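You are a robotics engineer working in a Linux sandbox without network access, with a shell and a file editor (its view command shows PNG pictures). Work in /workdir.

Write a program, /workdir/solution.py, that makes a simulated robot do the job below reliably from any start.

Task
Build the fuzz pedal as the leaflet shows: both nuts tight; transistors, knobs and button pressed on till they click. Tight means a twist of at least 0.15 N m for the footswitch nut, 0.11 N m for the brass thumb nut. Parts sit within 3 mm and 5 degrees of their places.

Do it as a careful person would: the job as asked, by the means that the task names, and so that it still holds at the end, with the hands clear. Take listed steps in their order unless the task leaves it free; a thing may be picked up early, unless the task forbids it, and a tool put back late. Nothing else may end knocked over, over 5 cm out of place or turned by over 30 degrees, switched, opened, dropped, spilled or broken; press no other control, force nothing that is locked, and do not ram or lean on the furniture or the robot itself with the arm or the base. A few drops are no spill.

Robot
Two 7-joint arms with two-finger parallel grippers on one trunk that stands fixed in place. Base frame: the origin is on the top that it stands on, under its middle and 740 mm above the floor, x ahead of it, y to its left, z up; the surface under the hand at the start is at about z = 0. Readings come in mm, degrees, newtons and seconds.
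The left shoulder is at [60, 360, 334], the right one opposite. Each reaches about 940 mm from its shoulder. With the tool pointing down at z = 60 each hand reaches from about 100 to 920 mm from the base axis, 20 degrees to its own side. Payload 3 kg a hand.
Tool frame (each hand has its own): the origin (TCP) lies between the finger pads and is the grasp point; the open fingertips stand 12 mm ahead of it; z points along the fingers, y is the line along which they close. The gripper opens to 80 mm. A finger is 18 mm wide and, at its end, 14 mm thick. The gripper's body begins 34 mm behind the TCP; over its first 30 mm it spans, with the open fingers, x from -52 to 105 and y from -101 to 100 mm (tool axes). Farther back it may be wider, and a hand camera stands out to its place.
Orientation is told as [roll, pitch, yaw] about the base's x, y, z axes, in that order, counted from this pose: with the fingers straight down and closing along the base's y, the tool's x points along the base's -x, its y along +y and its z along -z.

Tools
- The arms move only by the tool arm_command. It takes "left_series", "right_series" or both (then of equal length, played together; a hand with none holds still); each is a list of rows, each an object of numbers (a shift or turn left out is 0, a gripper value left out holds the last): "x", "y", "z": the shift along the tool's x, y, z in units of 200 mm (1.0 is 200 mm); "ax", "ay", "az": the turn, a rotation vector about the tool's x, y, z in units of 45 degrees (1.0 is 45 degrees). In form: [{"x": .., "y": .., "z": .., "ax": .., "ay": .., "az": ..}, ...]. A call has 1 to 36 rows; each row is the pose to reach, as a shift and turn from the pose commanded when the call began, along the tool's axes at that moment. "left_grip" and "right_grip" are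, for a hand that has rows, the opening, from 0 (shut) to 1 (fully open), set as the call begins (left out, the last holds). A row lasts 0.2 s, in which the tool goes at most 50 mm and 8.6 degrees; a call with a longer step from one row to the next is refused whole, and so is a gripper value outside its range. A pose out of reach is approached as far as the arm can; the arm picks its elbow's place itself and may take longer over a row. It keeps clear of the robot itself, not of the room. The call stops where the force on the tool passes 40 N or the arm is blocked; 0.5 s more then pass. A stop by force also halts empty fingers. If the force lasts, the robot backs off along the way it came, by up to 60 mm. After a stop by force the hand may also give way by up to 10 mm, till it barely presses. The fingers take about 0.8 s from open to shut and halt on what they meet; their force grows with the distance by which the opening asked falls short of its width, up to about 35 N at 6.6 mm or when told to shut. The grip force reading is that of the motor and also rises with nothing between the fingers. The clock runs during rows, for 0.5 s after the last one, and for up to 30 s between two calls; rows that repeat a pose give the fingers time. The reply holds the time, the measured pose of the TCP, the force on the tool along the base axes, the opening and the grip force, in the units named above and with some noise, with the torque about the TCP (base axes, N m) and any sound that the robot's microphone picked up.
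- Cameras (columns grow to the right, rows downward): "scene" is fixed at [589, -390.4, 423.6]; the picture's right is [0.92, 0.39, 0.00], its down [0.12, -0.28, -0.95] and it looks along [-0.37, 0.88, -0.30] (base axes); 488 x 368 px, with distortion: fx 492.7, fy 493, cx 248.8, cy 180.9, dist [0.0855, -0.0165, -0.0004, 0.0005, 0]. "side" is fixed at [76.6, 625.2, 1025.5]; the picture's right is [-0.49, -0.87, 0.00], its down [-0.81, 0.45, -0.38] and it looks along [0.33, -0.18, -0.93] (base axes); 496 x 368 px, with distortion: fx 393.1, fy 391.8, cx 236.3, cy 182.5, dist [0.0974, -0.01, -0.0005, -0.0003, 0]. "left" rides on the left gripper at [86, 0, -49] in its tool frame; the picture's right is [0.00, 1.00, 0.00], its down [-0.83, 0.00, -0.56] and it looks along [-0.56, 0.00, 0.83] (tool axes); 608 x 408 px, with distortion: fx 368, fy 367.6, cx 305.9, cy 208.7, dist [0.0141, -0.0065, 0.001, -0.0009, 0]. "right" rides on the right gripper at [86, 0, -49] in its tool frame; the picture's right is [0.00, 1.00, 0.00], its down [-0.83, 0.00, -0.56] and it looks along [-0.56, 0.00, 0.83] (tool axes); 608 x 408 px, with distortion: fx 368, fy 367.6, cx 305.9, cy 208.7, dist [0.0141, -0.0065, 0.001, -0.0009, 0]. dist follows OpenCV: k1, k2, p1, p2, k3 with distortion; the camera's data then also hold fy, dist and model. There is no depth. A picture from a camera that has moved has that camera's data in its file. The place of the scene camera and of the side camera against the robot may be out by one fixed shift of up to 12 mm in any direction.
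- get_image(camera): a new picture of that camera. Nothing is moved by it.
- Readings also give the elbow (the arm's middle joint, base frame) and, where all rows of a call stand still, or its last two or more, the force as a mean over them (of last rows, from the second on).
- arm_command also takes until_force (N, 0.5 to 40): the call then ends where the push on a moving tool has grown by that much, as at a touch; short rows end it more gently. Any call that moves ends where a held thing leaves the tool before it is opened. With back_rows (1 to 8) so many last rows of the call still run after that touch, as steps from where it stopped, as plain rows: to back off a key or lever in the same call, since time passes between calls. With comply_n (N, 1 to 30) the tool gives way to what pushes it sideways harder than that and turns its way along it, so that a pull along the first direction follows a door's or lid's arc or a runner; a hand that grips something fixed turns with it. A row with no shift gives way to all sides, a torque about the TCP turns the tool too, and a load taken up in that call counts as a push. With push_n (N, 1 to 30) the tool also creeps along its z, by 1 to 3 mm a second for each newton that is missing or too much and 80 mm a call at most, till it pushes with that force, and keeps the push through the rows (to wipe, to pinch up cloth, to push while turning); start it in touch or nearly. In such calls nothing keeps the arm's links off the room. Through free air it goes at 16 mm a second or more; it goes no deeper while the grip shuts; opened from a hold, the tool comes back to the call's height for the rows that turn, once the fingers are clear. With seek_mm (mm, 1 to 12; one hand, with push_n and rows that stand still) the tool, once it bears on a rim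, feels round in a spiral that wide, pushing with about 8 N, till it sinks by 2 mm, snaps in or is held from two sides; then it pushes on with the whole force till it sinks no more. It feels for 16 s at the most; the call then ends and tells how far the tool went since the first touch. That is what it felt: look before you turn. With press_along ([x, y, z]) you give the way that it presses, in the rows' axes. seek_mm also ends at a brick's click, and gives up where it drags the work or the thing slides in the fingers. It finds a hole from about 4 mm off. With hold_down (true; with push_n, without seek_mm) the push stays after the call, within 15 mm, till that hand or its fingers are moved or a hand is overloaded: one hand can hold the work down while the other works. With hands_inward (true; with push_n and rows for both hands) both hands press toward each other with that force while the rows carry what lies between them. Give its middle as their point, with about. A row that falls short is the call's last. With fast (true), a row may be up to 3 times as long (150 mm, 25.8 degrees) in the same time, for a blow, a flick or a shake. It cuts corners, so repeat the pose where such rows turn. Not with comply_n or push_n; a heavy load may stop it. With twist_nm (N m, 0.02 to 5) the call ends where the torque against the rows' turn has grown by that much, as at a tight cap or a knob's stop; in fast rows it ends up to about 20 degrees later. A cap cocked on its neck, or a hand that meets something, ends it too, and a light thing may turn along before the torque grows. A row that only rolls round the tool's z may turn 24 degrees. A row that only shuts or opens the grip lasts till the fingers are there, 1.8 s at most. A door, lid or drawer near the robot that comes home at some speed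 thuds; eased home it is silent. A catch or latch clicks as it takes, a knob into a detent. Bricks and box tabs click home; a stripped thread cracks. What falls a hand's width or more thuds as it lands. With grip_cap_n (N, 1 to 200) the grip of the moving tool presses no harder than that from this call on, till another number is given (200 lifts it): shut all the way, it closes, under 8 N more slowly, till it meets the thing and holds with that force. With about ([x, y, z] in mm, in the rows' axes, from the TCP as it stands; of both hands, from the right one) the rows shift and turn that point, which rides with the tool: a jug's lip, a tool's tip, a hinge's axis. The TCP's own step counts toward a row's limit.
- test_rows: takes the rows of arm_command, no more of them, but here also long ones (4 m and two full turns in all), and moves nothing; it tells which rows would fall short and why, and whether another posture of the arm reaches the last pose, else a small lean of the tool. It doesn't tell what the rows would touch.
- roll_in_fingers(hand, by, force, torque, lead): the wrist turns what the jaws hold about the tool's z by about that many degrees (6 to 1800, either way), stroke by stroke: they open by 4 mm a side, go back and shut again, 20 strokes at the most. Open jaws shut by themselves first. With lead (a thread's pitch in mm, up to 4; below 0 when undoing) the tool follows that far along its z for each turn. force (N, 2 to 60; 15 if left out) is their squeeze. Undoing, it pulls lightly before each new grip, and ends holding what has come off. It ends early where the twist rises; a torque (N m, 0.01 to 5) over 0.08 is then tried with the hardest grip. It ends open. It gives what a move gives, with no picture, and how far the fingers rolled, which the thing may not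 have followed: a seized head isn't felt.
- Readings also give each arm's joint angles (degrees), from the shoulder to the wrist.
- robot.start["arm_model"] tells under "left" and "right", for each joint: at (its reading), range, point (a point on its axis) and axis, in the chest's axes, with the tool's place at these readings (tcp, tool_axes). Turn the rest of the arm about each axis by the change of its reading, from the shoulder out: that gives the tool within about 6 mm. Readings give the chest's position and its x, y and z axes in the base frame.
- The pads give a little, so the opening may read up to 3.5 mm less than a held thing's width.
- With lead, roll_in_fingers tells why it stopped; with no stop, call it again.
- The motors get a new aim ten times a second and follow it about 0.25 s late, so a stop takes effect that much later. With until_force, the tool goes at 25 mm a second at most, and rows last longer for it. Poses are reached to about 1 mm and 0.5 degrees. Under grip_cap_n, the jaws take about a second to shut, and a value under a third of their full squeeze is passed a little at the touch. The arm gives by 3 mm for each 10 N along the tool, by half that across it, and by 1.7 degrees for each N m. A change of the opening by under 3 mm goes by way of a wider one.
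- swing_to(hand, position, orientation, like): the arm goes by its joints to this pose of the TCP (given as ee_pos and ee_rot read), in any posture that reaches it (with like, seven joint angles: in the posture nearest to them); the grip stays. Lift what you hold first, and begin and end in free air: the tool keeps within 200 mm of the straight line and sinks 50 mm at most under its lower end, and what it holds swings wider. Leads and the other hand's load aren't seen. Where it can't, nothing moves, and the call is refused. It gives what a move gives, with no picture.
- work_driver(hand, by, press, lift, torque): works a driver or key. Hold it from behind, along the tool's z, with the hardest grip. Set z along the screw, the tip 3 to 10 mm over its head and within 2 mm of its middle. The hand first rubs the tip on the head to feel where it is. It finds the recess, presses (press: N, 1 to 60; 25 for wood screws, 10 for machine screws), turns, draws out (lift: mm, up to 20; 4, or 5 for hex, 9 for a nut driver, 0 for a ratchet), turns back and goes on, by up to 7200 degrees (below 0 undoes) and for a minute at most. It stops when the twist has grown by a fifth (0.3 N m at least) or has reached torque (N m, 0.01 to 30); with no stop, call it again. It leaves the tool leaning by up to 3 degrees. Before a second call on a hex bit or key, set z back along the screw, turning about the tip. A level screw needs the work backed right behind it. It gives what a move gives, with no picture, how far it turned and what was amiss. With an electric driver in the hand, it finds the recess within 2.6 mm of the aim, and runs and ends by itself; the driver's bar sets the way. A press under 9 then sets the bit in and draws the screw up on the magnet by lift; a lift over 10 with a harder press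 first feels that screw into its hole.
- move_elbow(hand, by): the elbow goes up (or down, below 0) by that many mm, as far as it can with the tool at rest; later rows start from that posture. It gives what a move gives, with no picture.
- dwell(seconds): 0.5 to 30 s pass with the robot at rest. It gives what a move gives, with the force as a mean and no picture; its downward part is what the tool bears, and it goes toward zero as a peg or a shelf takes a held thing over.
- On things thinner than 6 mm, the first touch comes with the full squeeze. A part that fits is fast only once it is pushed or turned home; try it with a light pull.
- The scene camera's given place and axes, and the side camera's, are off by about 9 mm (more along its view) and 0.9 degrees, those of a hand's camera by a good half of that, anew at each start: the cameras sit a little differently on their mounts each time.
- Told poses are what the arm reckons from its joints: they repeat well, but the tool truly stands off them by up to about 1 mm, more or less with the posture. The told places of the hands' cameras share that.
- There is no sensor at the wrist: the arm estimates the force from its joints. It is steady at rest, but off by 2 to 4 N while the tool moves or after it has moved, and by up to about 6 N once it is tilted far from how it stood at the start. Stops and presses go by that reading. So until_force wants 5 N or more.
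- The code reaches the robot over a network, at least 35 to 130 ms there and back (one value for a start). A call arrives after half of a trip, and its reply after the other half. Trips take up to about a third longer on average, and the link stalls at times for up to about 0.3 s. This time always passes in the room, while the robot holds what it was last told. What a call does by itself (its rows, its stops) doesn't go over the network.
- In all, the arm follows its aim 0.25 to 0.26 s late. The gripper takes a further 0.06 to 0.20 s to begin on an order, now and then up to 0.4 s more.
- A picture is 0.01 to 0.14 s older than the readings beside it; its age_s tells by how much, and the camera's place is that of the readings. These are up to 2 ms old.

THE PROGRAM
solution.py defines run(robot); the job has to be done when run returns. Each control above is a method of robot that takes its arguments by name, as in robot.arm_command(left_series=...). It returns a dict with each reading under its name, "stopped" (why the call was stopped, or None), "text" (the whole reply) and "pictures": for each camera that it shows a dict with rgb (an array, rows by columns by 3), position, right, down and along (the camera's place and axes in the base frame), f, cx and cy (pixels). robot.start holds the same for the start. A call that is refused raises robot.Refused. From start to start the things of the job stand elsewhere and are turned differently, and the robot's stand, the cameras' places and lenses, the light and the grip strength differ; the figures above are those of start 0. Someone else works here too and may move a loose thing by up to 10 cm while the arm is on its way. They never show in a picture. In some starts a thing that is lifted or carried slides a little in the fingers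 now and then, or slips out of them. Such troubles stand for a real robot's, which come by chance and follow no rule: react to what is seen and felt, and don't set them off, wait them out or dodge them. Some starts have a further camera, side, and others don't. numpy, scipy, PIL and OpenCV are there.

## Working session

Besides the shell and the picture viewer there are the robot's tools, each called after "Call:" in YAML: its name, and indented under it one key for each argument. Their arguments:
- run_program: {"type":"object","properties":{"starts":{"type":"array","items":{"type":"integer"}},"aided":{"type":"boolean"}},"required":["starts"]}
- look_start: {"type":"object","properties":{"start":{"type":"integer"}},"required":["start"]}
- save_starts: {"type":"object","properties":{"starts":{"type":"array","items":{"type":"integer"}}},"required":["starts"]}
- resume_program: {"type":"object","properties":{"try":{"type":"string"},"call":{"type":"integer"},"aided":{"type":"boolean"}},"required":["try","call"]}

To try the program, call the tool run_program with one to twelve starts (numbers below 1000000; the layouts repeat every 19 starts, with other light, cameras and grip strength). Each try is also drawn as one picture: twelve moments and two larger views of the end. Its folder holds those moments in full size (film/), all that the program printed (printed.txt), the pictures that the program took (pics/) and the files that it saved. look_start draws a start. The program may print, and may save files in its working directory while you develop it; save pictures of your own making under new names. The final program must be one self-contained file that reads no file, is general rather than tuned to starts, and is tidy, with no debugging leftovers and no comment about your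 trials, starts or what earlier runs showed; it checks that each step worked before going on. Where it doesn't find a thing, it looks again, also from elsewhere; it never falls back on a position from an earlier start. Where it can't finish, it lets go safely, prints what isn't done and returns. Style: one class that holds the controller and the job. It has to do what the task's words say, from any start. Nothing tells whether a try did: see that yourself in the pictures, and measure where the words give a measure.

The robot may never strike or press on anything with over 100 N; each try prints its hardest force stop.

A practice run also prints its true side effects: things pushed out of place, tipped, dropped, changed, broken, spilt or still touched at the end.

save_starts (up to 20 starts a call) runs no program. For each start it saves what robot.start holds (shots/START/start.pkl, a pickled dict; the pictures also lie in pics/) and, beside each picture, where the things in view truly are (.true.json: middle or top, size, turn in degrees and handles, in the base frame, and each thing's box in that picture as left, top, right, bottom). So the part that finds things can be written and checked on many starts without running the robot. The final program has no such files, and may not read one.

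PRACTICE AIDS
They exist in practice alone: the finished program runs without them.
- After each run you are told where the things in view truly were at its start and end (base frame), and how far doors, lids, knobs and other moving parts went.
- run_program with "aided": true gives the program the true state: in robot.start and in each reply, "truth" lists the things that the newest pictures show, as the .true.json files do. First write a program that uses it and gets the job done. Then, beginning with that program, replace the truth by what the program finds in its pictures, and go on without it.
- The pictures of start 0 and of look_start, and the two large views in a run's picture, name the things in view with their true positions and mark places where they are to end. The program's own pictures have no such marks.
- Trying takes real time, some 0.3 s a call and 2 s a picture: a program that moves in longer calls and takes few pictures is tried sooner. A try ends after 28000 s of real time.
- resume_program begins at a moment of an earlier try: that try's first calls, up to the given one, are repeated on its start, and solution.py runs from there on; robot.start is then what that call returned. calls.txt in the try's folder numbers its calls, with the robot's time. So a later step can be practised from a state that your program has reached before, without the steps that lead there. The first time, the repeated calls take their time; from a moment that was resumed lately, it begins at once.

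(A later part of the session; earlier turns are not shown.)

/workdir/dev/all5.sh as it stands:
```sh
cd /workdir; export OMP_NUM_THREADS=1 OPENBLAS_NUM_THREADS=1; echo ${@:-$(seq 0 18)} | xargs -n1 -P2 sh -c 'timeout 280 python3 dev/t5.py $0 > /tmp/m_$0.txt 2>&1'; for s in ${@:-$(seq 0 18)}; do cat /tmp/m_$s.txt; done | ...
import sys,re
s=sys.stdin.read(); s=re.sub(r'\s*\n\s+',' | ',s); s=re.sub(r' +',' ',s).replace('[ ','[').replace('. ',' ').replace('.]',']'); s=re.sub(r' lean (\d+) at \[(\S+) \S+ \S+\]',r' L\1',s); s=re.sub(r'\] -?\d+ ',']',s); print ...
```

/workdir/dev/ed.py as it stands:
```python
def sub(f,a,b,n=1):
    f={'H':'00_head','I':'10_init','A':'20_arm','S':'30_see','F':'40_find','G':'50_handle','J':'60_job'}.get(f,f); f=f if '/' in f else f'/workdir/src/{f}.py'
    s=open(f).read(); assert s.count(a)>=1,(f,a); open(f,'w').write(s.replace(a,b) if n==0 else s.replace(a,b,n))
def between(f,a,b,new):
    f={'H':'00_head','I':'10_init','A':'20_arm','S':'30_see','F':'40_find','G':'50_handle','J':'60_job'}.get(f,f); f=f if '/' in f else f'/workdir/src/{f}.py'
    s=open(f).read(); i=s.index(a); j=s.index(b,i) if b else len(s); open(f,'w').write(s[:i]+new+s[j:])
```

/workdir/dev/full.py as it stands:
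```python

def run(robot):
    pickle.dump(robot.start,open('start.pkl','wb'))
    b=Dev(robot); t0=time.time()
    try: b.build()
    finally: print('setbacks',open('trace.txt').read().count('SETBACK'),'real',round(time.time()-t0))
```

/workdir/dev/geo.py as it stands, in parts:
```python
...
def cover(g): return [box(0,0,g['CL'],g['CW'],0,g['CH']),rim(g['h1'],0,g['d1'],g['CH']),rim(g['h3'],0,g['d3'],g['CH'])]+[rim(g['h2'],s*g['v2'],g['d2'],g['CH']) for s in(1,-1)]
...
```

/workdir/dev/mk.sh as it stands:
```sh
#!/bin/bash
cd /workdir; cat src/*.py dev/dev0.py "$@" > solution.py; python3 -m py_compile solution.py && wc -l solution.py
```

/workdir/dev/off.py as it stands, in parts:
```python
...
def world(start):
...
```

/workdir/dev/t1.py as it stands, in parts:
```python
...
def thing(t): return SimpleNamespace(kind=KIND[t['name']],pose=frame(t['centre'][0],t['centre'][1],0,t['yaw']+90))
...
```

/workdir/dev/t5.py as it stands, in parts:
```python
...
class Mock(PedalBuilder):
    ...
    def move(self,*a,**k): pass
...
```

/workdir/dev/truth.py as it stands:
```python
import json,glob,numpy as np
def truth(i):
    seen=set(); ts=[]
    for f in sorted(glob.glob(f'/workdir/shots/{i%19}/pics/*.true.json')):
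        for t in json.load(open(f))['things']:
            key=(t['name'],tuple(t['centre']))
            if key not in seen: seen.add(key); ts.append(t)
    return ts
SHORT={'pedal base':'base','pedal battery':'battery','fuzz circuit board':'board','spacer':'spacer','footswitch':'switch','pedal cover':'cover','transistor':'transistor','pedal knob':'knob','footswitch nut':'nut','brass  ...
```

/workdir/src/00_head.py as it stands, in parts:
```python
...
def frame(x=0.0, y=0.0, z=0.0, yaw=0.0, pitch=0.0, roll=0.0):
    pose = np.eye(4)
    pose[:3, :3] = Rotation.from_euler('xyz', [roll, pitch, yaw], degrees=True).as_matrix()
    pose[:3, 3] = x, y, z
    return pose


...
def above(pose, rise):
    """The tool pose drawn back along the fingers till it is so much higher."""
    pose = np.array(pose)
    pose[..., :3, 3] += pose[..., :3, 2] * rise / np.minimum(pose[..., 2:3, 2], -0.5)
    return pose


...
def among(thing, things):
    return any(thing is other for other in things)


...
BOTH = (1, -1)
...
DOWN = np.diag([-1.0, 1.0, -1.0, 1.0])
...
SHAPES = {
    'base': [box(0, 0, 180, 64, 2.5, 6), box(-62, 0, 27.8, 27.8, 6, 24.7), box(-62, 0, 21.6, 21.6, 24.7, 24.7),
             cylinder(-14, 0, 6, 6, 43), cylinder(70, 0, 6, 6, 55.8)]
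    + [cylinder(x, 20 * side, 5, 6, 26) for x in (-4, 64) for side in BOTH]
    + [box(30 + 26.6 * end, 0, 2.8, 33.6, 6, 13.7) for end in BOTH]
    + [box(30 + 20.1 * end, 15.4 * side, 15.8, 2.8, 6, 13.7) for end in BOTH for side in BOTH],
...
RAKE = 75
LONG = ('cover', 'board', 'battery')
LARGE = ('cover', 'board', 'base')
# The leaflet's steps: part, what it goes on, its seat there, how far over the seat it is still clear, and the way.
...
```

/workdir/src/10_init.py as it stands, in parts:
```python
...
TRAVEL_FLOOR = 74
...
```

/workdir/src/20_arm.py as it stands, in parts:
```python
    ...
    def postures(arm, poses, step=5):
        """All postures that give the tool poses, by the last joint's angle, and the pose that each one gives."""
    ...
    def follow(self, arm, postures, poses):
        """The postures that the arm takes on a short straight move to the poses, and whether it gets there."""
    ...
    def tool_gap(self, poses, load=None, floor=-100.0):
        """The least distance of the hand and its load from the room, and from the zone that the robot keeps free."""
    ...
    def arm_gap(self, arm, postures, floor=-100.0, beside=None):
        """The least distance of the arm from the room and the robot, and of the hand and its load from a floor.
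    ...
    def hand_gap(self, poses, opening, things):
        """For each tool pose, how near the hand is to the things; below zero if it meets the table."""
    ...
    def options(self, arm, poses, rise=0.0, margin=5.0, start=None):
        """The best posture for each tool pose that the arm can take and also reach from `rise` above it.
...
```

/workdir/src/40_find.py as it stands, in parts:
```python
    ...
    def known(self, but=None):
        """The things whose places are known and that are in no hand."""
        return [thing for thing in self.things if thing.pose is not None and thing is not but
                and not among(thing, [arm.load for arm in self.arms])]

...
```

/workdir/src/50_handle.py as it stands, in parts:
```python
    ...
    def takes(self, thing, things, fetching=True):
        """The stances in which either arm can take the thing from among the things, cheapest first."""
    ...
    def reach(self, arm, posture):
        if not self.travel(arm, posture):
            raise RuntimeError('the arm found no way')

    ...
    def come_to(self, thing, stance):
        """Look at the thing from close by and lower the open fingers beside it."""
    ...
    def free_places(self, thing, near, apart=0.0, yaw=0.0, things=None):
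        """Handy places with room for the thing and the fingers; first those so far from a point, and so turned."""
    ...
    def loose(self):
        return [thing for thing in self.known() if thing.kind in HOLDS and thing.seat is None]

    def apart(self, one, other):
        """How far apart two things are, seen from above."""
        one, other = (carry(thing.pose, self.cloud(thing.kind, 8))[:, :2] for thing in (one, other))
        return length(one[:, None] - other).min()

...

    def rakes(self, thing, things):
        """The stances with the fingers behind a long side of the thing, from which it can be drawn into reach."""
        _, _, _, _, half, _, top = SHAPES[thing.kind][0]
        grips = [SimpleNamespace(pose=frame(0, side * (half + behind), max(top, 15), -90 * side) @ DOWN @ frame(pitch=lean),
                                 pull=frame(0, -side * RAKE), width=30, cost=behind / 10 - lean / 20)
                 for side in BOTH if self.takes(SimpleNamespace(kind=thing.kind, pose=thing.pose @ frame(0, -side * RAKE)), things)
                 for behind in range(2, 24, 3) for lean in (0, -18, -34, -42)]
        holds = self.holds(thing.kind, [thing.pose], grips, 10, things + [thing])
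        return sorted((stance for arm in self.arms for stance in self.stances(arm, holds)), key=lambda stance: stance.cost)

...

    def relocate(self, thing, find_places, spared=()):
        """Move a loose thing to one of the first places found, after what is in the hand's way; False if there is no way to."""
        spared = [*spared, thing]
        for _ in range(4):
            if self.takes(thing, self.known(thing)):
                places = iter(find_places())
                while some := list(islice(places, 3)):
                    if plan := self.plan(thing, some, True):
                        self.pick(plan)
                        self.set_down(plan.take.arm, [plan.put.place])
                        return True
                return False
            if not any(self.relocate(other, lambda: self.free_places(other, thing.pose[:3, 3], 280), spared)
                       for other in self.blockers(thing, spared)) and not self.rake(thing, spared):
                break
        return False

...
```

```bash
cd /workdir; cat > /tmp/q.py <<'EOF'
exec(open('/workdir/dev/off.py').read())
b=world(16); t=[t for t in b.things if t.kind=='cover'][0]
for a in b.arms: a.q=a.parked
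arm=b.arms[0]
for lean in (-28,-34,-42):
 for x in (-40,0,40,60):
  for yaw in (-30,-15,0,15,30):
    tool=t.pose@frame(x,28+11,47,90+yaw)@DOWN@frame(pitch=lean)
    Q,_=b.postures(arm,[tool],3); G=b.arm_gap(arm,Q) if len(Q) else np.array([-999])
    print(lean,x,yaw,round(b.tool_gap(tool[None])[0]),len(Q),round(G.max()),np.degrees(Q[G.argmax()]).round().astype(int) if len(Q) and G.max()>-3 else '',end=' | ')
  print()
EOF
python3 /tmp/q.py | tr -s ' '
```

```text
-28 -40 -30 -17 0 -999 | -28 -40 -15 3 42 3 [ -99 84 55 -167 -122 131 -47] | -28 -40 0 3 72 3 [ -99 87 57 -166 -111 127 -68] | -28 -40 15 3 56 3 [ -56 33 51 -169 -42 182 -113] | -28 -40 30 -9 56 -9 | 
-28 0 -30 -15 32 -15 | -28 0 -15 5 55 5 [ -93 83 59 -161 -116 134 -47] | -28 0 0 5 153 5 [ 94 -73 -119 -159 -101 143 -65] | -28 0 15 5 53 5 [ -58 35 55 -164 -31 177 -122] | -28 0 30 -7 52 -7 | 
-28 40 -30 -13 42 -13 | -28 40 -15 7 65 7 [ 86 -93 -118 -156 -113 125 -53] | -28 40 0 8 68 8 [ -51 35 51 -162 -24 184 -113] | -28 40 15 7 56 7 [ 121 -41 -124 -157 -39 170 -116] | -28 40 30 -5 51 -5 | 
-28 60 -30 -12 49 -12 | -28 60 -15 8 69 8 [ -77 68 61 -151 -105 151 -44] | -28 60 0 9 64 9 [ -84 81 65 -151 -95 136 -71] | -28 60 15 8 48 8 [ 110 -57 -119 -150 -66 154 -98] | -28 60 30 -3 48 -3 | 
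-34 -40 -30 -12 0 -999 | -34 -40 -15 9 44 9 [ 92 -69 -127 -163 -127 154 -35] | -34 -40 0 10 79 10 [ 88 -75 -126 -164 -107 147 -68] | -34 -40 15 10 65 10 [ 102 -58 -125 -163 -81 160 -92] | -34 -40 30 -4 54 -4 | 
-34 0 -30 -10 0 -999 | -34 0 -15 11 53 11 [ -86 72 55 -159 -119 153 -41] | -34 0 0 12 153 12 [ -55 38 46 -166 -40 190 -107] | -34 0 15 12 57 12 [ -71 52 56 -159 -63 165 -104] | -34 0 30 -2 51 -2 [ -70 51 60 -158 -45 156 -128] | 
-34 40 -30 -8 25 -8 | -34 40 -15 13 61 13 [ -92 86 59 -155 -113 140 -53] | -34 40 0 15 68 15 [ 97 -74 -121 -153 -93 149 -74] | -34 40 15 14 53 14 [ -86 83 64 -151 -83 134 -95] | -34 40 30 0 50 0 [ -75 66 64 -149 -59 142 -119] | 
-34 60 -30 -7 31 -7 | -34 60 -15 14 65 14 [ 88 -91 -120 -153 -111 136 -56] | -34 60 0 16 60 16 [ 122 -42 -127 -159 -24 182 -119] | -34 60 15 15 51 15 [ 108 -60 -120 -150 -59 156 -107] | -34 60 30 1 46 1 [ 122 -43 -121 -150 -15 156 -149] | 
-42 -40 -30 -7 0 -999 | -42 -40 -15 16 50 14 [ -90 73 47 -161 -132 161 -38] | -42 -40 0 20 86 20 [ -83 66 47 -161 -103 167 -71] | -42 -40 15 19 62 19 [ -79 58 51 -164 -66 166 -110] | -42 -40 30 2 50 2 [ 99 -64 -121 -160 -57 148 -125] | 
-42 0 -30 -4 0 -999 | -42 0 -15 18 60 18 [ 96 -71 -130 -156 -125 165 -38] | -42 0 0 22 91 22 [ 115 -48 -131 -166 -37 188 -119] | -42 0 15 21 57 21 [ -70 50 57 -163 -26 171 -137] | -42 0 30 4 48 4 [ 112 -48 -119 -158 -17 157 -152] | 
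-42 40 -30 -2 0 -999 | -42 40 -15 20 65 20 [ -88 80 53 -153 -114 156 -53] | -42 40 0 24 64 24 [ -66 50 55 -162 -19 183 -131] | -42 40 15 23 50 23 [ -65 46 61 -157 0 167 -155] | -42 40 30 7 47 7 [ 108 -60 -119 -149 -37 147 -137] | 
-42 60 -30 -1 20 -1 [ -98 96 53 -154 -131 141 -38] | -42 60 -15 21 69 21 [ 93 -83 -125 -151 -110 155 -56] | -42 60 0 25 60 25 [ 115 -50 -120 -159 1 181 -146] | -42 60 15 24 51 24 [ 113 -52 -121 -153 -20 164 -140] | -42 60 30 8 41 8 [ -76 72 64 -144 -50 138 -128] | 
```

```bash
cd /workdir; cat > /tmp/q.py <<'EOF'
exec(open('/workdir/dev/off.py').read())
b=world(16); t=[t for t in b.things if t.kind=='cover'][0]
for a in b.arms: a.q=a.parked
arm=b.arms[0]
for lean in (-34,-42):
 for x in (0,30):
    tool=t.pose@frame(x,28+11,47,90)@DOWN@frame(pitch=lean)
    print(lean,x,[len(b.options(arm,[tool],r)) for r in (0,20,40,72)],[round(b.tool_gap(above(tool,r)[None])[0]) for r in (0,20,40,72)])
    Q,_=b.postures(arm,[tool],5); G=b.arm_gap(arm,Q); Q=Q[G>5]
    H=Q
    for r in (36,72):
        H,ok=b.follow(arm,H,np.tile(above(tool,r),(len(H),1,1))); g=b.arm_gap(arm,H); print('   ',r,len(Q),ok.sum(),(ok&(g>5)).sum(),np.degrees(H[np.argmax(g*ok)]).round(),g.max().round())
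EOF
python3 /tmp/q.py | tr -s ' '; grep -A16 "def follow" src/20_arm.py | tail -4
```

```text
-34 0 [1, 1, 1, 0] [12, 26, 39, 61]
 36 60 42 40 [ 101. -35. -105. -172. 1. 181. -139.] 37.0
 72 60 28 0 [-102. 32. 98. -174. 12. 169. -147.] 61.0
-34 30 [1, 1, 1, 1] [14, 28, 41, 63]
 36 36 36 36 [ -76. 38. 67. -167. -25. 177. -120.] 38.0
 72 36 36 34 [ -96. 35. 87. -169. -7. 168. -133.] 45.0
-42 0 [1, 1, 1, 0] [22, 40, 58, 86]
 36 38 36 34 [ -85. 44. 71. -172. -4. 178. -145.] 54.0
 72 38 24 2 [-107. 47. 79. -173. -26. 163. -130.] 85.0
-42 30 [1, 1, 1, 1] [23, 41, 59, 88]
 36 36 32 32 [ -82. 45. 69. -167. -8. 175. -140.] 56.0
 72 36 34 32 [-100. 42. 83. -169. -3. 164. -144.] 48.0
            if np.abs(error).max() < 1e-3:
                break
        inside = ((postures > arm.low + 0.015) & (postures < arm.high - 0.015)).all(1)
        return postures, inside & (np.abs(error).max(1) < 3e-3)
```

```bash
cd /workdir; cat > /tmp/p1.py <<'EOF'
import sys; sys.path.insert(0,'/workdir/dev')
from ed import *
between('G','    def rakes(self','    def relocate(','''    def rakes(self, cover, things):
        """The stances with the fingers behind a long side of the cover, from which it can be drawn into reach."""
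        _, _, _, _, half, _, top = SHAPES['cover'][0]
        grips = [SimpleNamespace(pose=frame(along, side * (half + 11.5), top + 3, 90 * side) @ DOWN @ frame(pitch=lean),
                                 pull=-side * RAKE, width=64, cost=abs(along) / 10 - lean / 10)
                 for side in BOTH if self.takes(SimpleNamespace(kind='cover', pose=cover.pose @ frame(0, -side * RAKE)), things)
                 for along in (0, -15, 15, -30, 30) for lean in (0, -18, -30, -35, -40)]
        holds = self.holds('cover', [cover.pose], grips, 10, things + [cover])
        return sorted((stance for arm in self.arms for stance in self.stances(arm, holds)), key=lambda stance: stance.cost)

    def rake(self, cover, spared):
        """Draw the cover away from what keeps the hand from gripping it; False if there is no way to."""
        stances = self.rakes(cover, [other for other in self.known(cover) if not among(other, self.loose())])
        if not stances:
            return False
        arm, grip, reserved = stances[0].arm, stances[0].grip, self.reserved
        places = np.array([cover.pose @ frame(0, grip.pull * share) for share in np.linspace(0, 1.2, 7)])
        lane = [SimpleNamespace(kind='cover', pose=place) for place in places]
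        self.reserved = reserved + lane
        cleared = all(self.relocate(other, lambda: self.free_places(other, places[-1, :3, 3], 280), spared)
                      for other in self.loose() if other is not cover and (
                          min(self.apart(other, each) for each in lane) < 15 or self.hand_gap(places @ grip.pose, 74, [other]).min() < 3))
        self.reserved = reserved
        if cleared:
            self.come_to(cover, stances[0])
            cover.pose = cover.pose @ frame(0, grip.pull)
            self.move(arm, cover.pose @ grip.pose, step=5, until_force=15)
            self.move(arm, frame(z=TRAVEL_FLOOR - 30) @ arm.aim)
        return cleared

''')
sub('G'," and not self.rake(thing, spared):"," and not (thing.kind == 'cover' and self.rake(thing, spared)):")
sub('H',"LONG = ('cover', 'board', 'battery')\n","")
EOF
python3 /tmp/p1.py; bash dev/all5.sh 16
```

```text
16 | base [122 129]-> [170 118]Rc5 L0 | r3 r3 r3 r4 r2 r3 | fs [166 5]-> [245 163]Rc3 L0 | r3 | knob [428 351]-> [260 163]Rc3 L18 | thumb nut [421 408]-> [350 103]Lc4 L0 | RAKE cover Lc12 [30 40 46 -104 104 38] lean 40 | cover [355 403]-> [335 -32]Lc6 L20 | r7 r2/280 r3/130 r2 r2 r3 (32s)
```

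```bash
cd /workdir; bash dev/mk.sh dev/full.py; rm -rf src_v3; cp -r src src_v3; cat dev/sb.sh
```

```text
1959 solution.py
#!/bin/bash
# setbacks with context
cd /workdir; for d in runs/$1*; do echo "== $d"; grep -B${2:-2} -E "SETBACK|SLID|refused" $d/trace.txt | grep -v "^--" | cut -c1-${3:-230} | tr -s ' ' | head -${4:-40}; done
```

Call:
run_program:
  starts: [111,112,113,114,116,123]
  aided: true

```text
start 111: the program ran to its end; ended at 1068 s after 719 calls; force stops 2, the hardest at 40 N; side effects: none; picture: runs/052_start111/film.png
truly, at the start (base frame, mm): pedal base middle [122.0, 129.0, 29.0], turned -16.0 degrees; pedal battery middle [314.0, 44.0, 9.0], turned 39.0 degrees; fuzz circuit board middle [413.0, 212.0, 18.0], turned 100.0 degrees; spacer middle [472.0, -29.0, 9.0], turned -92.0 degrees; spacer middle [263.0, 157.0, 9.0], turned -15.0 degrees; footswitch middle [166.0, 5.0, 25.0], turned 95.0 degrees; pedal cover middle [359.0, 477.0, 22.0], turned -93.0 degrees; transistor middle [332.0, 175.0, 8.0], turned -128.0 degrees; pedal knob middle [428.0, 351.0, 8.0], turned -121.0 degrees; transistor middle [450.0, 145.0, 8.0], turned -111.0 degrees; pedal knob middle [402.0, 150.0, 8.0], turned 79.0 degrees; footswitch nut middle [450.0, 105.0, 5.0], turned -176.0 degrees; brass thumb nut middle [421.0, 408.0, 6.0], turned -64.0 degrees; footswitch button middle [277.0, 320.0, 6.0], turned 138.0 degrees; pedal leaflet middle [613.0, 52.0, 133.0], turned -90.0 degrees; switch tip middle [436.0, -135.0, 9.0], turned -90.0 degrees
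truly, at the end (base frame, mm): pedal base middle [154.0, 189.0, 29.0], turned -44.0 degrees; pedal battery middle [175.0, 211.0, 15.0], turned -44.0 degrees; fuzz circuit board middle [174.0, 209.0, 44.0], turned -44.0 degrees; spacer middle [203.0, 240.0, 37.0], turned 106.0 degrees; spacer middle [144.0, 179.0, 37.0], turned -164.0 degrees; footswitch middle [111.0, 145.0, 43.0], turned 133.0 degrees; pedal cover middle [154.0, 189.0, 28.0], turned -43.0 degrees; transistor middle [152.0, 206.0, 36.0], turned -19.0 degrees; pedal knob middle [191.0, 207.0, 59.0], turned 137.0 degrees; transistor middle [171.0, 187.0, 36.0], turned -18.0 degrees; pedal knob middle [170.0, 227.0, 59.0], turned 5.0 degrees; footswitch nut middle [111.0, 145.0, 53.0], turned -6.0 degrees; brass thumb nut middle [202.0, 240.0, 54.0], turned -76.0 degrees; footswitch button middle [111.0, 145.0, 67.0], turned -175.0 degrees
setbacks 2 real 1327

start 112: the program ran to its end; ended at 1175 s after 804 calls; force stops 1, the hardest at 40 N; side effects: none; picture: runs/052_start112/film.png
truly, at the start (base frame, mm): pedal base middle [289.0, 242.0, 29.0], turned -81.0 degrees; pedal battery middle [111.0, 216.0, 9.0], turned 78.0 degrees; fuzz circuit board middle [148.0, 551.0, 18.0], turned 126.0 degrees; spacer middle [411.0, 251.0, 9.0], turned -13.0 degrees; spacer middle [318.0, 68.0, 9.0], turned 79.0 degrees; footswitch middle [410.0, 362.0, 25.0], turned -51.0 degrees; pedal cover middle [291.0, 356.0, 22.0], turned -85.0 degrees; transistor middle [157.0, 294.0, 8.0], turned 40.0 degrees; pedal knob middle [266.0, 539.0, 8.0], turned -6.0 degrees; transistor middle [156.0, 117.0, 8.0], turned 58.0 degrees; pedal knob middle [256.0, 465.0, 8.0], turned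 -124.0 degrees; footswitch nut middle [161.0, 409.0, 5.0], turned -66.0 degrees; brass thumb nut middle [374.0, 437.0, 6.0], turned -14.0 degrees; footswitch button middle [435.0, 434.0, 6.0], turned 46.0 degrees; pedal leaflet middle [570.0, 270.0, 133.0], turned -90.0 degrees; switch tip middle [386.0, -35.0, 9.0], turned -90.0 degrees
truly, at the end (base frame, mm): pedal base middle [247.0, 117.0, 29.0], turned -21.0 degrees; pedal battery middle [257.0, 145.0, 15.0], turned -21.0 degrees; spacer middle [272.0, 182.0, 37.0], turned 69.0 degrees; spacer middle [242.0, 104.0, 37.0], turned 17.0 degrees; footswitch middle [225.0, 59.0, 43.0], turned -112.0 degrees; pedal cover middle [248.0, 117.0, 28.0], turned -20.0 degrees; pedal knob middle [248.0, 158.0, 59.0], turned 4.0 degrees; transistor middle [264.0, 122.0, 36.0], turned 7.0 degrees; pedal knob middle [275.0, 148.0, 59.0], turned -130.0 degrees; footswitch nut middle [225.0, 59.0, 53.0], turned 162.0 degrees; brass thumb nut middle [271.0, 182.0, 54.0], turned -79.0 degrees; footswitch button middle [225.0, 59.0, 67.0], turned -20.0 degrees
setbacks 1 real 1410

start 113: the program ran to its end; ended at 1296 s after 816 calls; force stops 0; side effects: none; picture: runs/052_start113/film.png
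truly, at the start (base frame, mm): pedal base middle [461.0, 733.0, 29.0], turned -90.0 degrees; pedal battery middle [350.0, 322.0, 9.0], turned -87.0 degrees; fuzz circuit board middle [180.0, 375.0, 18.0], turned 10.0 degrees; spacer middle [406.0, 445.0, 9.0], turned 84.0 degrees; spacer middle [268.0, 323.0, 9.0], turned 164.0 degrees; footswitch middle [445.0, 285.0, 25.0], turned 99.0 degrees; pedal cover middle [140.0, 627.0, 22.0], turned -78.0 degrees; pedal knob middle [410.0, 367.0, 8.0], turned 91.0 degrees; pedal knob middle [442.0, 459.0, 8.0], turned 161.0 degrees; footswitch nut middle [282.0, 364.0, 5.0], turned -138.0 degrees; brass thumb nut middle [360.0, 420.0, 6.0], turned 140.0 degrees; footswitch button middle [388.0, 490.0, 6.0], turned 145.0 degrees; guitar leaflet middle [620.0, -150.0, 133.0], turned -90.0 degrees; pedal leaflet middle [620.0, 470.0, 133.0], turned -90.0 degrees; guitar bridge middle [416.0, -390.0, 8.0], turned -86.0 degrees; tailpiece middle [421.0, -455.0, 7.0], turned -93.0 degrees
truly, at the end (base frame, mm): pedal base middle [375.0, 641.0, 29.0], turned -14.0 degrees; pedal battery middle [382.0, 670.0, 15.0], turned -15.0 degrees; fuzz circuit board middle [383.0, 672.0, 52.0], turned -14.0 degrees; spacer middle [406.0, 445.0, 9.0], turned 84.0 degrees; spacer middle [268.0, 323.0, 9.0], turned 164.0 degrees; footswitch middle [445.0, 285.0, 25.0], turned 99.0 degrees; pedal cover middle [140.0, 627.0, 22.0], turned -78.0 degrees; transistor middle [274.0, 640.0, 8.0], turned -30.0 degrees; pedal knob middle [410.0, 367.0, 8.0], turned 91.0 degrees; transistor middle [187.0, 265.0, 8.0], turned 169.0 degrees; pedal knob middle [442.0, 459.0, 8.0], turned 161.0 degrees; footswitch nut middle [282.0, 364.0, 5.0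], turned -138.0 degrees; brass thumb nut middle [360.0, 420.0, 6.0], turned 140.0 degrees; footswitch button middle [388.0, 490.0, 6.0], turned 145.0 degrees
Not done: transistor, transistor, spacer, spacer, footswitch, cover, thumb nut, footswitch nut, knob, knob, button (the board is nowhere to be seen).
setbacks 11 real 1198

start 114: the program ran to its end; ended at 1216 s after 774 calls; force stops 5, the hardest at 48 N; side effects: none; picture: runs/052_start114/film.png
truly, at the start (base frame, mm): pedal base middle [224.0, 680.0, 29.0], turned -179.0 degrees; pedal battery middle [407.0, 278.0, 9.0], turned 88.0 degrees; fuzz circuit board middle [267.0, 399.0, 18.0], turned 128.0 degrees; spacer middle [439.0, 616.0, 9.0], turned 2.0 degrees; spacer middle [382.0, 512.0, 9.0], turned 148.0 degrees; footswitch middle [213.0, 314.0, 25.0], turned 126.0 degrees; pedal cover middle [398.0, 704.0, 22.0], turned -91.0 degrees; transistor middle [410.0, 457.0, 8.0], turned 12.0 degrees; pedal knob middle [211.0, 530.0, 8.0], turned 126.0 degrees; transistor middle [296.0, 226.0, 8.0], turned 54.0 degrees; pedal knob middle [261.0, 510.0, 8.0], turned -89.0 degrees; footswitch nut middle [408.0, 572.0, 5.0], turned 139.0 degrees; brass thumb nut middle [358.0, 555.0, 6.0], turned 83.0 degrees; footswitch button middle [171.0, 532.0, 6.0], turned -84.0 degrees; guitar leaflet middle [620.0, -150.0, 133.0], turned -90.0 degrees; black pickup middle [396.0, 95.0, 16.0], turned -94.0 degrees
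truly, at the end (base frame, mm): pedal base middle [225.0, 673.0, 29.0], turned -90.0 degrees; pedal battery middle [255.0, 673.0, 15.0], turned -90.0 degrees; fuzz circuit board middle [252.0, 673.0, 44.0], turned -90.0 degrees; spacer middle [211.0, 673.0, 37.0], turned 0.0 degrees; spacer middle [295.0, 673.0, 37.0], turned -92.0 degrees; footswitch middle [163.0, 673.0, 43.0], turned -94.0 degrees; pedal cover middle [225.0, 673.0, 28.0], turned -90.0 degrees; transistor middle [235.0, 686.0, 36.0], turned 101.0 degrees; pedal knob middle [263.0, 658.0, 59.0], turned 81.0 degrees; transistor middle [235.0, 659.0, 36.0], turned -2.0 degrees; pedal knob middle [263.0, 687.0, 59.0], turned -103.0 degrees; footswitch nut middle [163.0, 673.0, 53.0], turned 108.0 degrees; brass thumb nut middle [295.0, 673.0, 54.0], turned -148.0 degrees; footswitch button middle [163.0, 673.0, 67.0], turned -97.0 degrees
setbacks 3 real 1381

start 116: the program ran to its end; ended at 1177 s after 752 calls; force stops 0; side effects: none; picture: runs/052_start116/film.png
truly, at the start (base frame, mm): pedal base middle [313.0, 183.0, 29.0], turned -86.0 degrees; pedal battery middle [437.0, 264.0, 9.0], turned 89.0 degrees; fuzz circuit board middle [319.0, 404.0, 18.0], turned -67.0 degrees; spacer middle [266.0, 48.0, 9.0], turned -40.0 degrees; spacer middle [477.0, 160.0, 9.0], turned -134.0 degrees; footswitch middle [331.0, 304.0, 25.0], turned 2.0 degrees; pedal cover middle [459.0, 393.0, 22.0], turned 177.0 degrees; transistor middle [209.0, 416.0, 8.0], turned 64.0 degrees; pedal knob middle [135.0, 436.0, 8.0], turned -178.0 degrees; transistor middle [496.0, 196.0, 8.0], turned 79.0 degrees; pedal knob middle [183.0, 267.0, 8.0], turned -23.0 degrees; footswitch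 nut middle [444.0, 526.0, 5.0], turned 117.0 degrees; brass thumb nut middle [303.0, 545.0, 6.0], turned 101.0 degrees; footswitch button middle [349.0, 531.0, 6.0], turned 172.0 degrees; switch tip middle [436.0, -35.0, 9.0], turned -90.0 degrees; control knob middle [366.0, -35.0, 8.0], turned -90.0 degrees
truly, at the end (base frame, mm): pedal base middle [236.0, 238.0, 29.0], turned 15.0 degrees; pedal battery middle [229.0, 268.0, 15.0], turned 15.0 degrees; fuzz circuit board middle [230.0, 265.0, 44.0], turned 15.0 degrees; spacer middle [241.0, 225.0, 37.0], turned 148.0 degrees; spacer middle [219.0, 306.0, 37.0], turned 15.0 degrees; footswitch middle [252.0, 178.0, 43.0], turned 101.0 degrees; pedal cover middle [236.0, 238.0, 28.0], turned 15.0 degrees; transistor middle [247.0, 252.0, 36.0], turned -12.0 degrees; pedal knob middle [135.0, 436.0, 8.0], turned -178.0 degrees; transistor middle [221.0, 244.0, 36.0], turned 71.0 degrees; pedal knob middle [183.0, 267.0, 8.0], turned -23.0 degrees; footswitch nut middle [252.0, 178.0, 53.0], turned 25.0 degrees; brass thumb nut middle [219.0, 306.0, 54.0], turned 47.0 degrees; footswitch button middle [349.0, 531.0, 6.0], turned 172.0 degrees
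Not done: knob, knob, button (the knob is out of reach).
setbacks 15 real 1358

start 123: the program ran to its end; ended at 1364 s after 867 calls; force stops 0; side effects: none; picture: runs/052_start123/film.png
truly, at the start (base frame, mm): pedal base middle [362.0, 454.0, 29.0], turned -67.0 degrees; pedal battery middle [421.0, -17.0, 9.0], turned -100.0 degrees; fuzz circuit board middle [310.0, 127.0, 18.0], turned 178.0 degrees; spacer middle [191.0, 178.0, 9.0], turned -89.0 degrees; spacer middle [257.0, 31.0, 9.0], turned -170.0 degrees; footswitch middle [206.0, -71.0, 25.0], turned 48.0 degrees; pedal cover middle [356.0, 280.0, 22.0], turned -112.0 degrees; transistor middle [231.0, 86.0, 8.0], turned 46.0 degrees; pedal knob middle [363.0, 187.0, 8.0], turned -111.0 degrees; transistor middle [489.0, 254.0, 8.0], turned 174.0 degrees; pedal knob middle [69.0, 172.0, 8.0], turned -100.0 degrees; footswitch nut middle [217.0, 359.0, 5.0], turned 43.0 degrees; brass thumb nut middle [238.0, 218.0, 6.0], turned -170.0 degrees; footswitch button middle [415.0, 166.0, 6.0], turned 95.0 degrees; pedal leaflet middle [620.0, 240.0, 133.0], turned -89.0 degrees; switch tip middle [436.0, -135.0, 9.0], turned -90.0 degrees
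truly, at the end (base frame, mm): pedal base middle [406.0, 20.0, 29.0], turned 6.0 degrees; pedal battery middle [403.0, 49.0, 15.0], turned 6.0 degrees; fuzz circuit board middle [404.0, 47.0, 44.0], turned 6.0 degrees; spacer middle [399.0, 90.0, 37.0], turned -82.0 degrees; spacer middle [408.0, 6.0, 37.0], turned -120.0 degrees; footswitch middle [412.0, -42.0, 43.0], turned 2.0 degrees; pedal cover middle [407.0, 20.0, 28.0], turned 5.0 degrees; transistor middle [392.0, 29.0, 36.0], turned 69.0 degrees; pedal knob middle [388.0, 56.0, 59.0], turned -136.0 degrees; transistor middle [419.0, 31.0, 36.0], turned 151.0 degrees; pedal knob middle [417.0, 59.0, 59.0], turned 132.0 degrees; footswitch nut middle [412.0, -42.0, 53.0], turned -110.0 degrees; brass thumb nut middle [399.0, 89.0, 54.0], turned 162.0 degrees; footswitch button middle [412.0, -42.0, 67.0], turned 70.0 degrees
setbacks 3 real 1593
```

```bash
cd /workdir; bash dev/sb.sh 052 0 170 14
```

```text
== runs/052_start111
[174s #91 p35] SETBACK the battery has slid in the fingers
[810s #531 p133] SETBACK the cover is not where it was
== runs/052_start112
[197s #117 p36] SETBACK the battery has slid in the fingers
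== runs/052_start113
[130s #62 p22] SETBACK the base slipped out of the fingers
[206s #106 p35] SETBACK the base is not where it was
[356s #226 p60] SETBACK the transistor did not click
[374s #242 p64] SETBACK the board is not where it was
[508s #327 p96] SETBACK the board is nowhere to be seen
[639s #410 p129] SETBACK the board is nowhere to be seen
[768s #487 p160] SETBACK the board is nowhere to be seen
[889s #565 p192] SETBACK the board is nowhere to be seen
[1031s #654 p225] SETBACK the board is nowhere to be seen
[1163s #738 p259] SETBACK the board is nowhere to be seen
[1289s #815 p288] SETBACK the board is nowhere to be seen
== runs/052_start114
[296s #163 p50] SETBACK the transistor is not where it was
[347s #198 p61] swing refused it found no way there; nothing moved left [-14.2, -18.0, 58.4, -153.2, 24.8, 141.0, -144.0] [-38.9, 9.3, 98.6, -159.8, -24.4, 156.7, 20.4]
[395s #236 p72] swing refused it found no way there; nothing moved left [-39.3, -13.6, 70.3, -148.0, 20.8, 141.7, 43.9] [-67.5, 23.0, 114.1, -171.1, -49.5, 152.5, 49.0]
[395s #236 p72] swing refused it found no way there; nothing moved left [-39.3, -13.6, 70.3, -148.0, 20.8, 141.7, 43.9] [-54.0, 4.2, 92.9, -159.6, -13.5, 146.9, 45.8]
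[444s #271 p82] SETBACK the footswitch has slid in the fingers
[517s #324 p97] swing refused it found no way there; nothing moved left [-34.3, -12.5, 71.5, -147.5, 19.4, 141.6, -23.6] [-62.3, 7.1, 96.2, -158.9, -13.1, 143.9, -5.1]
[825s #496 p122] SETBACK the cover is not where it was
[1143s #712 p174] swing refused it found no way there; nothing moved left [-21.6, -14.8, 65.3, -150.1, 21.5, 141.8, -124.0] [-51.9, 6.4, 92.9, -159.8, -12.3, 143.4, -80.7
== runs/052_start116
[253s #145 p46] swing refused it found no way there; nothing moved left [-100.6, -7.6, 56.5, -135.6, 8.6, 131.1, 40.0] [-149.0, 13.4, 102.3, -162.1, -33.0, 155.6, 70.2]
[348s #213 p66] SETBACK the spacer is not where it was
[699s #444 p119] SETBACK the footswitch nut is not where it was
[712s #452 p123] SETBACK the footswitch nut is not where it was
[726s #461 p127] SETBACK the footswitch nut is not where it was
[863s #541 p139] SETBACK the cover is not where it was
[900s #568 p146] SETBACK the cover is not where it was
[1121s #715 p181] SETBACK the fingers met something on the way to the knob
[1131s #723 p183] SETBACK the fingers met something on the way to the knob
[1140s #731 p185] SETBACK the fingers met something on the way to the knob
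[1155s #739 p187] SETBACK the fingers met something on the way to the knob
[1164s #747 p189] SETBACK the fingers met something on the way to the knob
[1167s #749 p189] SETBACK the knob is out of reach
[1167s #749 p189] SETBACK the knob is out of reach
== runs/052_start123
[174s #91 p30] SETBACK the battery is out of reach
[224s #116 p37] SETBACK the base is not where it was
[472s #297 p90] SETBACK the footswitch has slid in the fingers
```

```bash
cd /workdir; ls runs | tail -12; wc src/*.py; cat dev/sb.sh; cat dev/dev0.py
```

```text
048_start100
048_start107
048_start98
049_start100
050_start100
051_start16
052_start111
052_start112
052_start113
052_start114
052_start116
052_start123
   235   1931  11670 src/00_head.py
    25     88    833 src/10_init.py
   374   2546  20979 src/20_arm.py
   228   1705  13561 src/30_see.py
   328   2467  20088 src/40_find.py
   354   2487  21509 src/50_handle.py
   324   1794  16107 src/60_job.py
  1868  13018 104747 total
#!/bin/bash
# setbacks with context
cd /workdir; for d in runs/$1*; do echo "== $d"; grep -B${2:-2} -E "SETBACK|SLID|refused" $d/trace.txt | grep -v "^--" | cut -c1-${3:-230} | tr -s ' ' | head -${4:-40}; done


import pickle,time
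np.set_printoptions(suppress=True, precision=2, linewidth=200)
KIND={'pedal base':'base','pedal battery':'battery','fuzz circuit board':'board','spacer':'spacer','footswitch':'footswitch','pedal cover':'cover','transistor':'transistor','pedal knob':'knob','footswitch nut':'footswitch nut','brass thumb nut':'thumb nut','footswitch button':'button'}
def fmt(w):
    if isinstance(w,(float,np.floating)): return f'{w:.2f}'
    if isinstance(w,SimpleNamespace): return getattr(w,'name',getattr(w,'kind','?'))
    return str(w)
class Dev(PedalBuilder):
    n=0; calls=0; now=0; reply={}
    def trace(self,*words):
        if words[0]=='swing':
            arm,end,there=words[1:]
            if there and np.abs(arm.q-end).max()<0.06: return
            words=('swing ended elsewhere',arm.name,np.degrees(end).round(),np.degrees(arm.q).round())
        with open('trace.txt','a') as f: print(f'[{self.now:.0f}s #{self.calls} p{self.n-1}]',*map(fmt,words),file=f)
    def log(self,*words):
        self.trace('LOG',*words)
    def call(self,control,**a):
        r=super().call(control,**a); self.calls+=1; self.now=r.get('t',0); self.reply=r
        if r['stopped'] and not ('changed by as much' in r['stopped'] or 'twist_nm' in a) or 'leant' in r['text'] or 'heard' in r['text'].lower() or 'click' in r['text'].lower() or 'thud' in r['text'].lower() or 'push_n' in a or control not in('arm_command','swing_to','dwell'):
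            self.trace('  >',control,{k:v for k,v in a.items() if 'series' not in k},r['stopped'] and ('TOUCH' if 'changed by as much' in r['stopped'] else r['stopped']),'|',' / '.join(l for l in r['text'].split('\n') if not l.startswith(('left_','right_','chest','t:','stopped in','left joints','right joints'))))
        return r
    def look(self,arm):
        r=self.robot.get_image(camera=arm.name); pic=r['pictures'][arm.name]; self.calls+=1; self.truth=r.get('truth')
        for t in self.truth or []:
            if arm.load and KIND.get(t['name'])==arm.load.kind and length(t['centre']-arm.pose[:3,3])<45:
                mid=carry(arm.pose@arm.load.grip,np.array([0,0,t['size'][2]/2-.3])); d=(t['centre']-mid)@arm.pose[:3,:3]
                self.trace('    true in hand',d.round(1),'tilt',t['tilt'],'yaw',round((t['yaw']+90-heading(arm.pose@arm.load.grip)+180)%360-180))
        d=dict(pic=pic,arm=arm.name,pose=arm.pose,gap=arm.gap,camera=arm.camera,truth=self.truth,things=[dict(vars(t)) for t in self.things],load=[t is arm.load for t in self.things])
        pickle.dump(d,open(f'shot_{self.n:03d}.pkl','wb')); self.n+=1
        return self.make_view(arm,pic)
    def save(self,name):
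        pickle.dump(dict(things=self.things,wall=self.wall,leaflet=self.leaflet,arms=[(a.camera,a.calibrated,a.load,a.aim) for a in self.arms]),open(f'state_{name}.pkl','wb')); self.trace('saved',name)
    def restore(self,f):
        d=pickle.load(open(f,'rb')); self.things=d['things']; self.wall=d['wall']; self.leaflet=d['leaflet']
        for a,s in zip(self.arms,d['arms']): a.camera,a.calibrated,a.load,a.aim=s
    def tell(self,kind):
        for t in self.reply.get('truth') or self.truth or []:
            if KIND.get(t['name'])==kind: print('    truth',kind,t['centre'],t['yaw']+90,t['tilt'],t['foot_top_z'])
    def from_shot(self,f):
        d=pickle.load(open(f,'rb')); self.things=[SimpleNamespace(**t) for t in d['things']]
        arm=self.arms[d['arm']=='right']; arm.camera=d['camera']; arm.calibrated=True
        for t,l in zip(self.things,d['load']):
            if l: arm.load=t
    def do_step(self,step):
        super().do_step(step); thing=[t for t in self.things if t.kind==step.kind and t.seat is not None and length((self.host(step).pose@step.seat-t.pose)[:3,3])<5][0]
        for t in self.truth or []:
            if step.way=='lay' and KIND.get(t['name'])==thing.kind and length(t['centre'][:2]-thing.pose[:2,3])<12: self.trace('    true seat',thing.kind,(t['centre'][:2]-thing.pose[:2,3]).round(1),'foot',t['foot_top_z'][0],'want',thing.pose[2,3],'tilt',t['tilt'])
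        self.save(f'{self.calls}')
    def turned_along(self,*a):
        r=super().turned_along(*a); T={t['name']:t['yaw'] for t in self.truth or []}
        self.trace('    along',r,'true',T.get('pedal cover'),T.get('brass thumb nut' if self.todo[0].kind=='thumb nut' else 'footswitch nut')); return r
def resumed(robot,run,shot=None,state=None):
    d=f'/workdir/runs/{run}/'; st=pickle.load(open(d+'start.pkl','rb')); now=robot.start
    class R:
        Refused=robot.Refused; start={**st,**{k:v for k,v in now.items() if k.startswith(('left_','right_'))}}
        def __getattr__(s,n): return getattr(robot,n)
    pics=st['pictures']; b0=type('R0',(),{'start':st,'Refused':robot.Refused}); cams=[a.camera for a in Dev(b0).arms]
    b=Dev(R())
    for a,c in zip(b.arms,cams): a.camera=c
    if state: b.restore(d+f'state_{state}.pkl')
    if shot is not None: b.from_shot(d+f'shot_{shot:03d}.pkl')
    b.todo=STEPS[sum(t.seat is not None for t in b.things)-1:]
    for a in b.arms: a.aim=a.pose
    return b
def brief(r): return ' / '.join(l for l in r['text'].split('\n') if not l.startswith(('left_','right_','chest','t:','left joints','right joints')))
def rows_to(arm,pose,n=1): return {arm.name+'_series':[dict(zip(('x','y','z','ax','ay','az'),(offset(arm.aim,pose)*(i+1)/n/np.repeat([200,45],3)).tolist())) for i in range(n)]}
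def go_on(b,last=99):
    while b.todo and len(STEPS)-len(b.todo)<=last:
        b.trace('==== STEP',b.todo[0].kind)
        for a in b.arms: a.refused.clear()
        tr=b.persist(b.do_step,b.todo[0])
        if tr: print('FAILED',tr); break
        b.todo.pop(0)
    print('setbacks',open('trace.txt').read().count('SETBACK'))
def auto(robot,prefix):
    import glob
    best=None
    for f in glob.glob(f'/workdir/runs/{prefix}*/state_*.pkl'):
        d=pickle.load(open(f,'rb')); e=sum(length(a[3][:3,3]-robot.start[h+'_ee_pos']) for a,h in zip(d['arms'],HANDS))
        if not best or e<best[0]: best=(e,f)
    run,st=best[1].split('/')[-2:]; print(run,st,round(best[0],1))
    return resumed(robot,run,state=st[6:-4])
```

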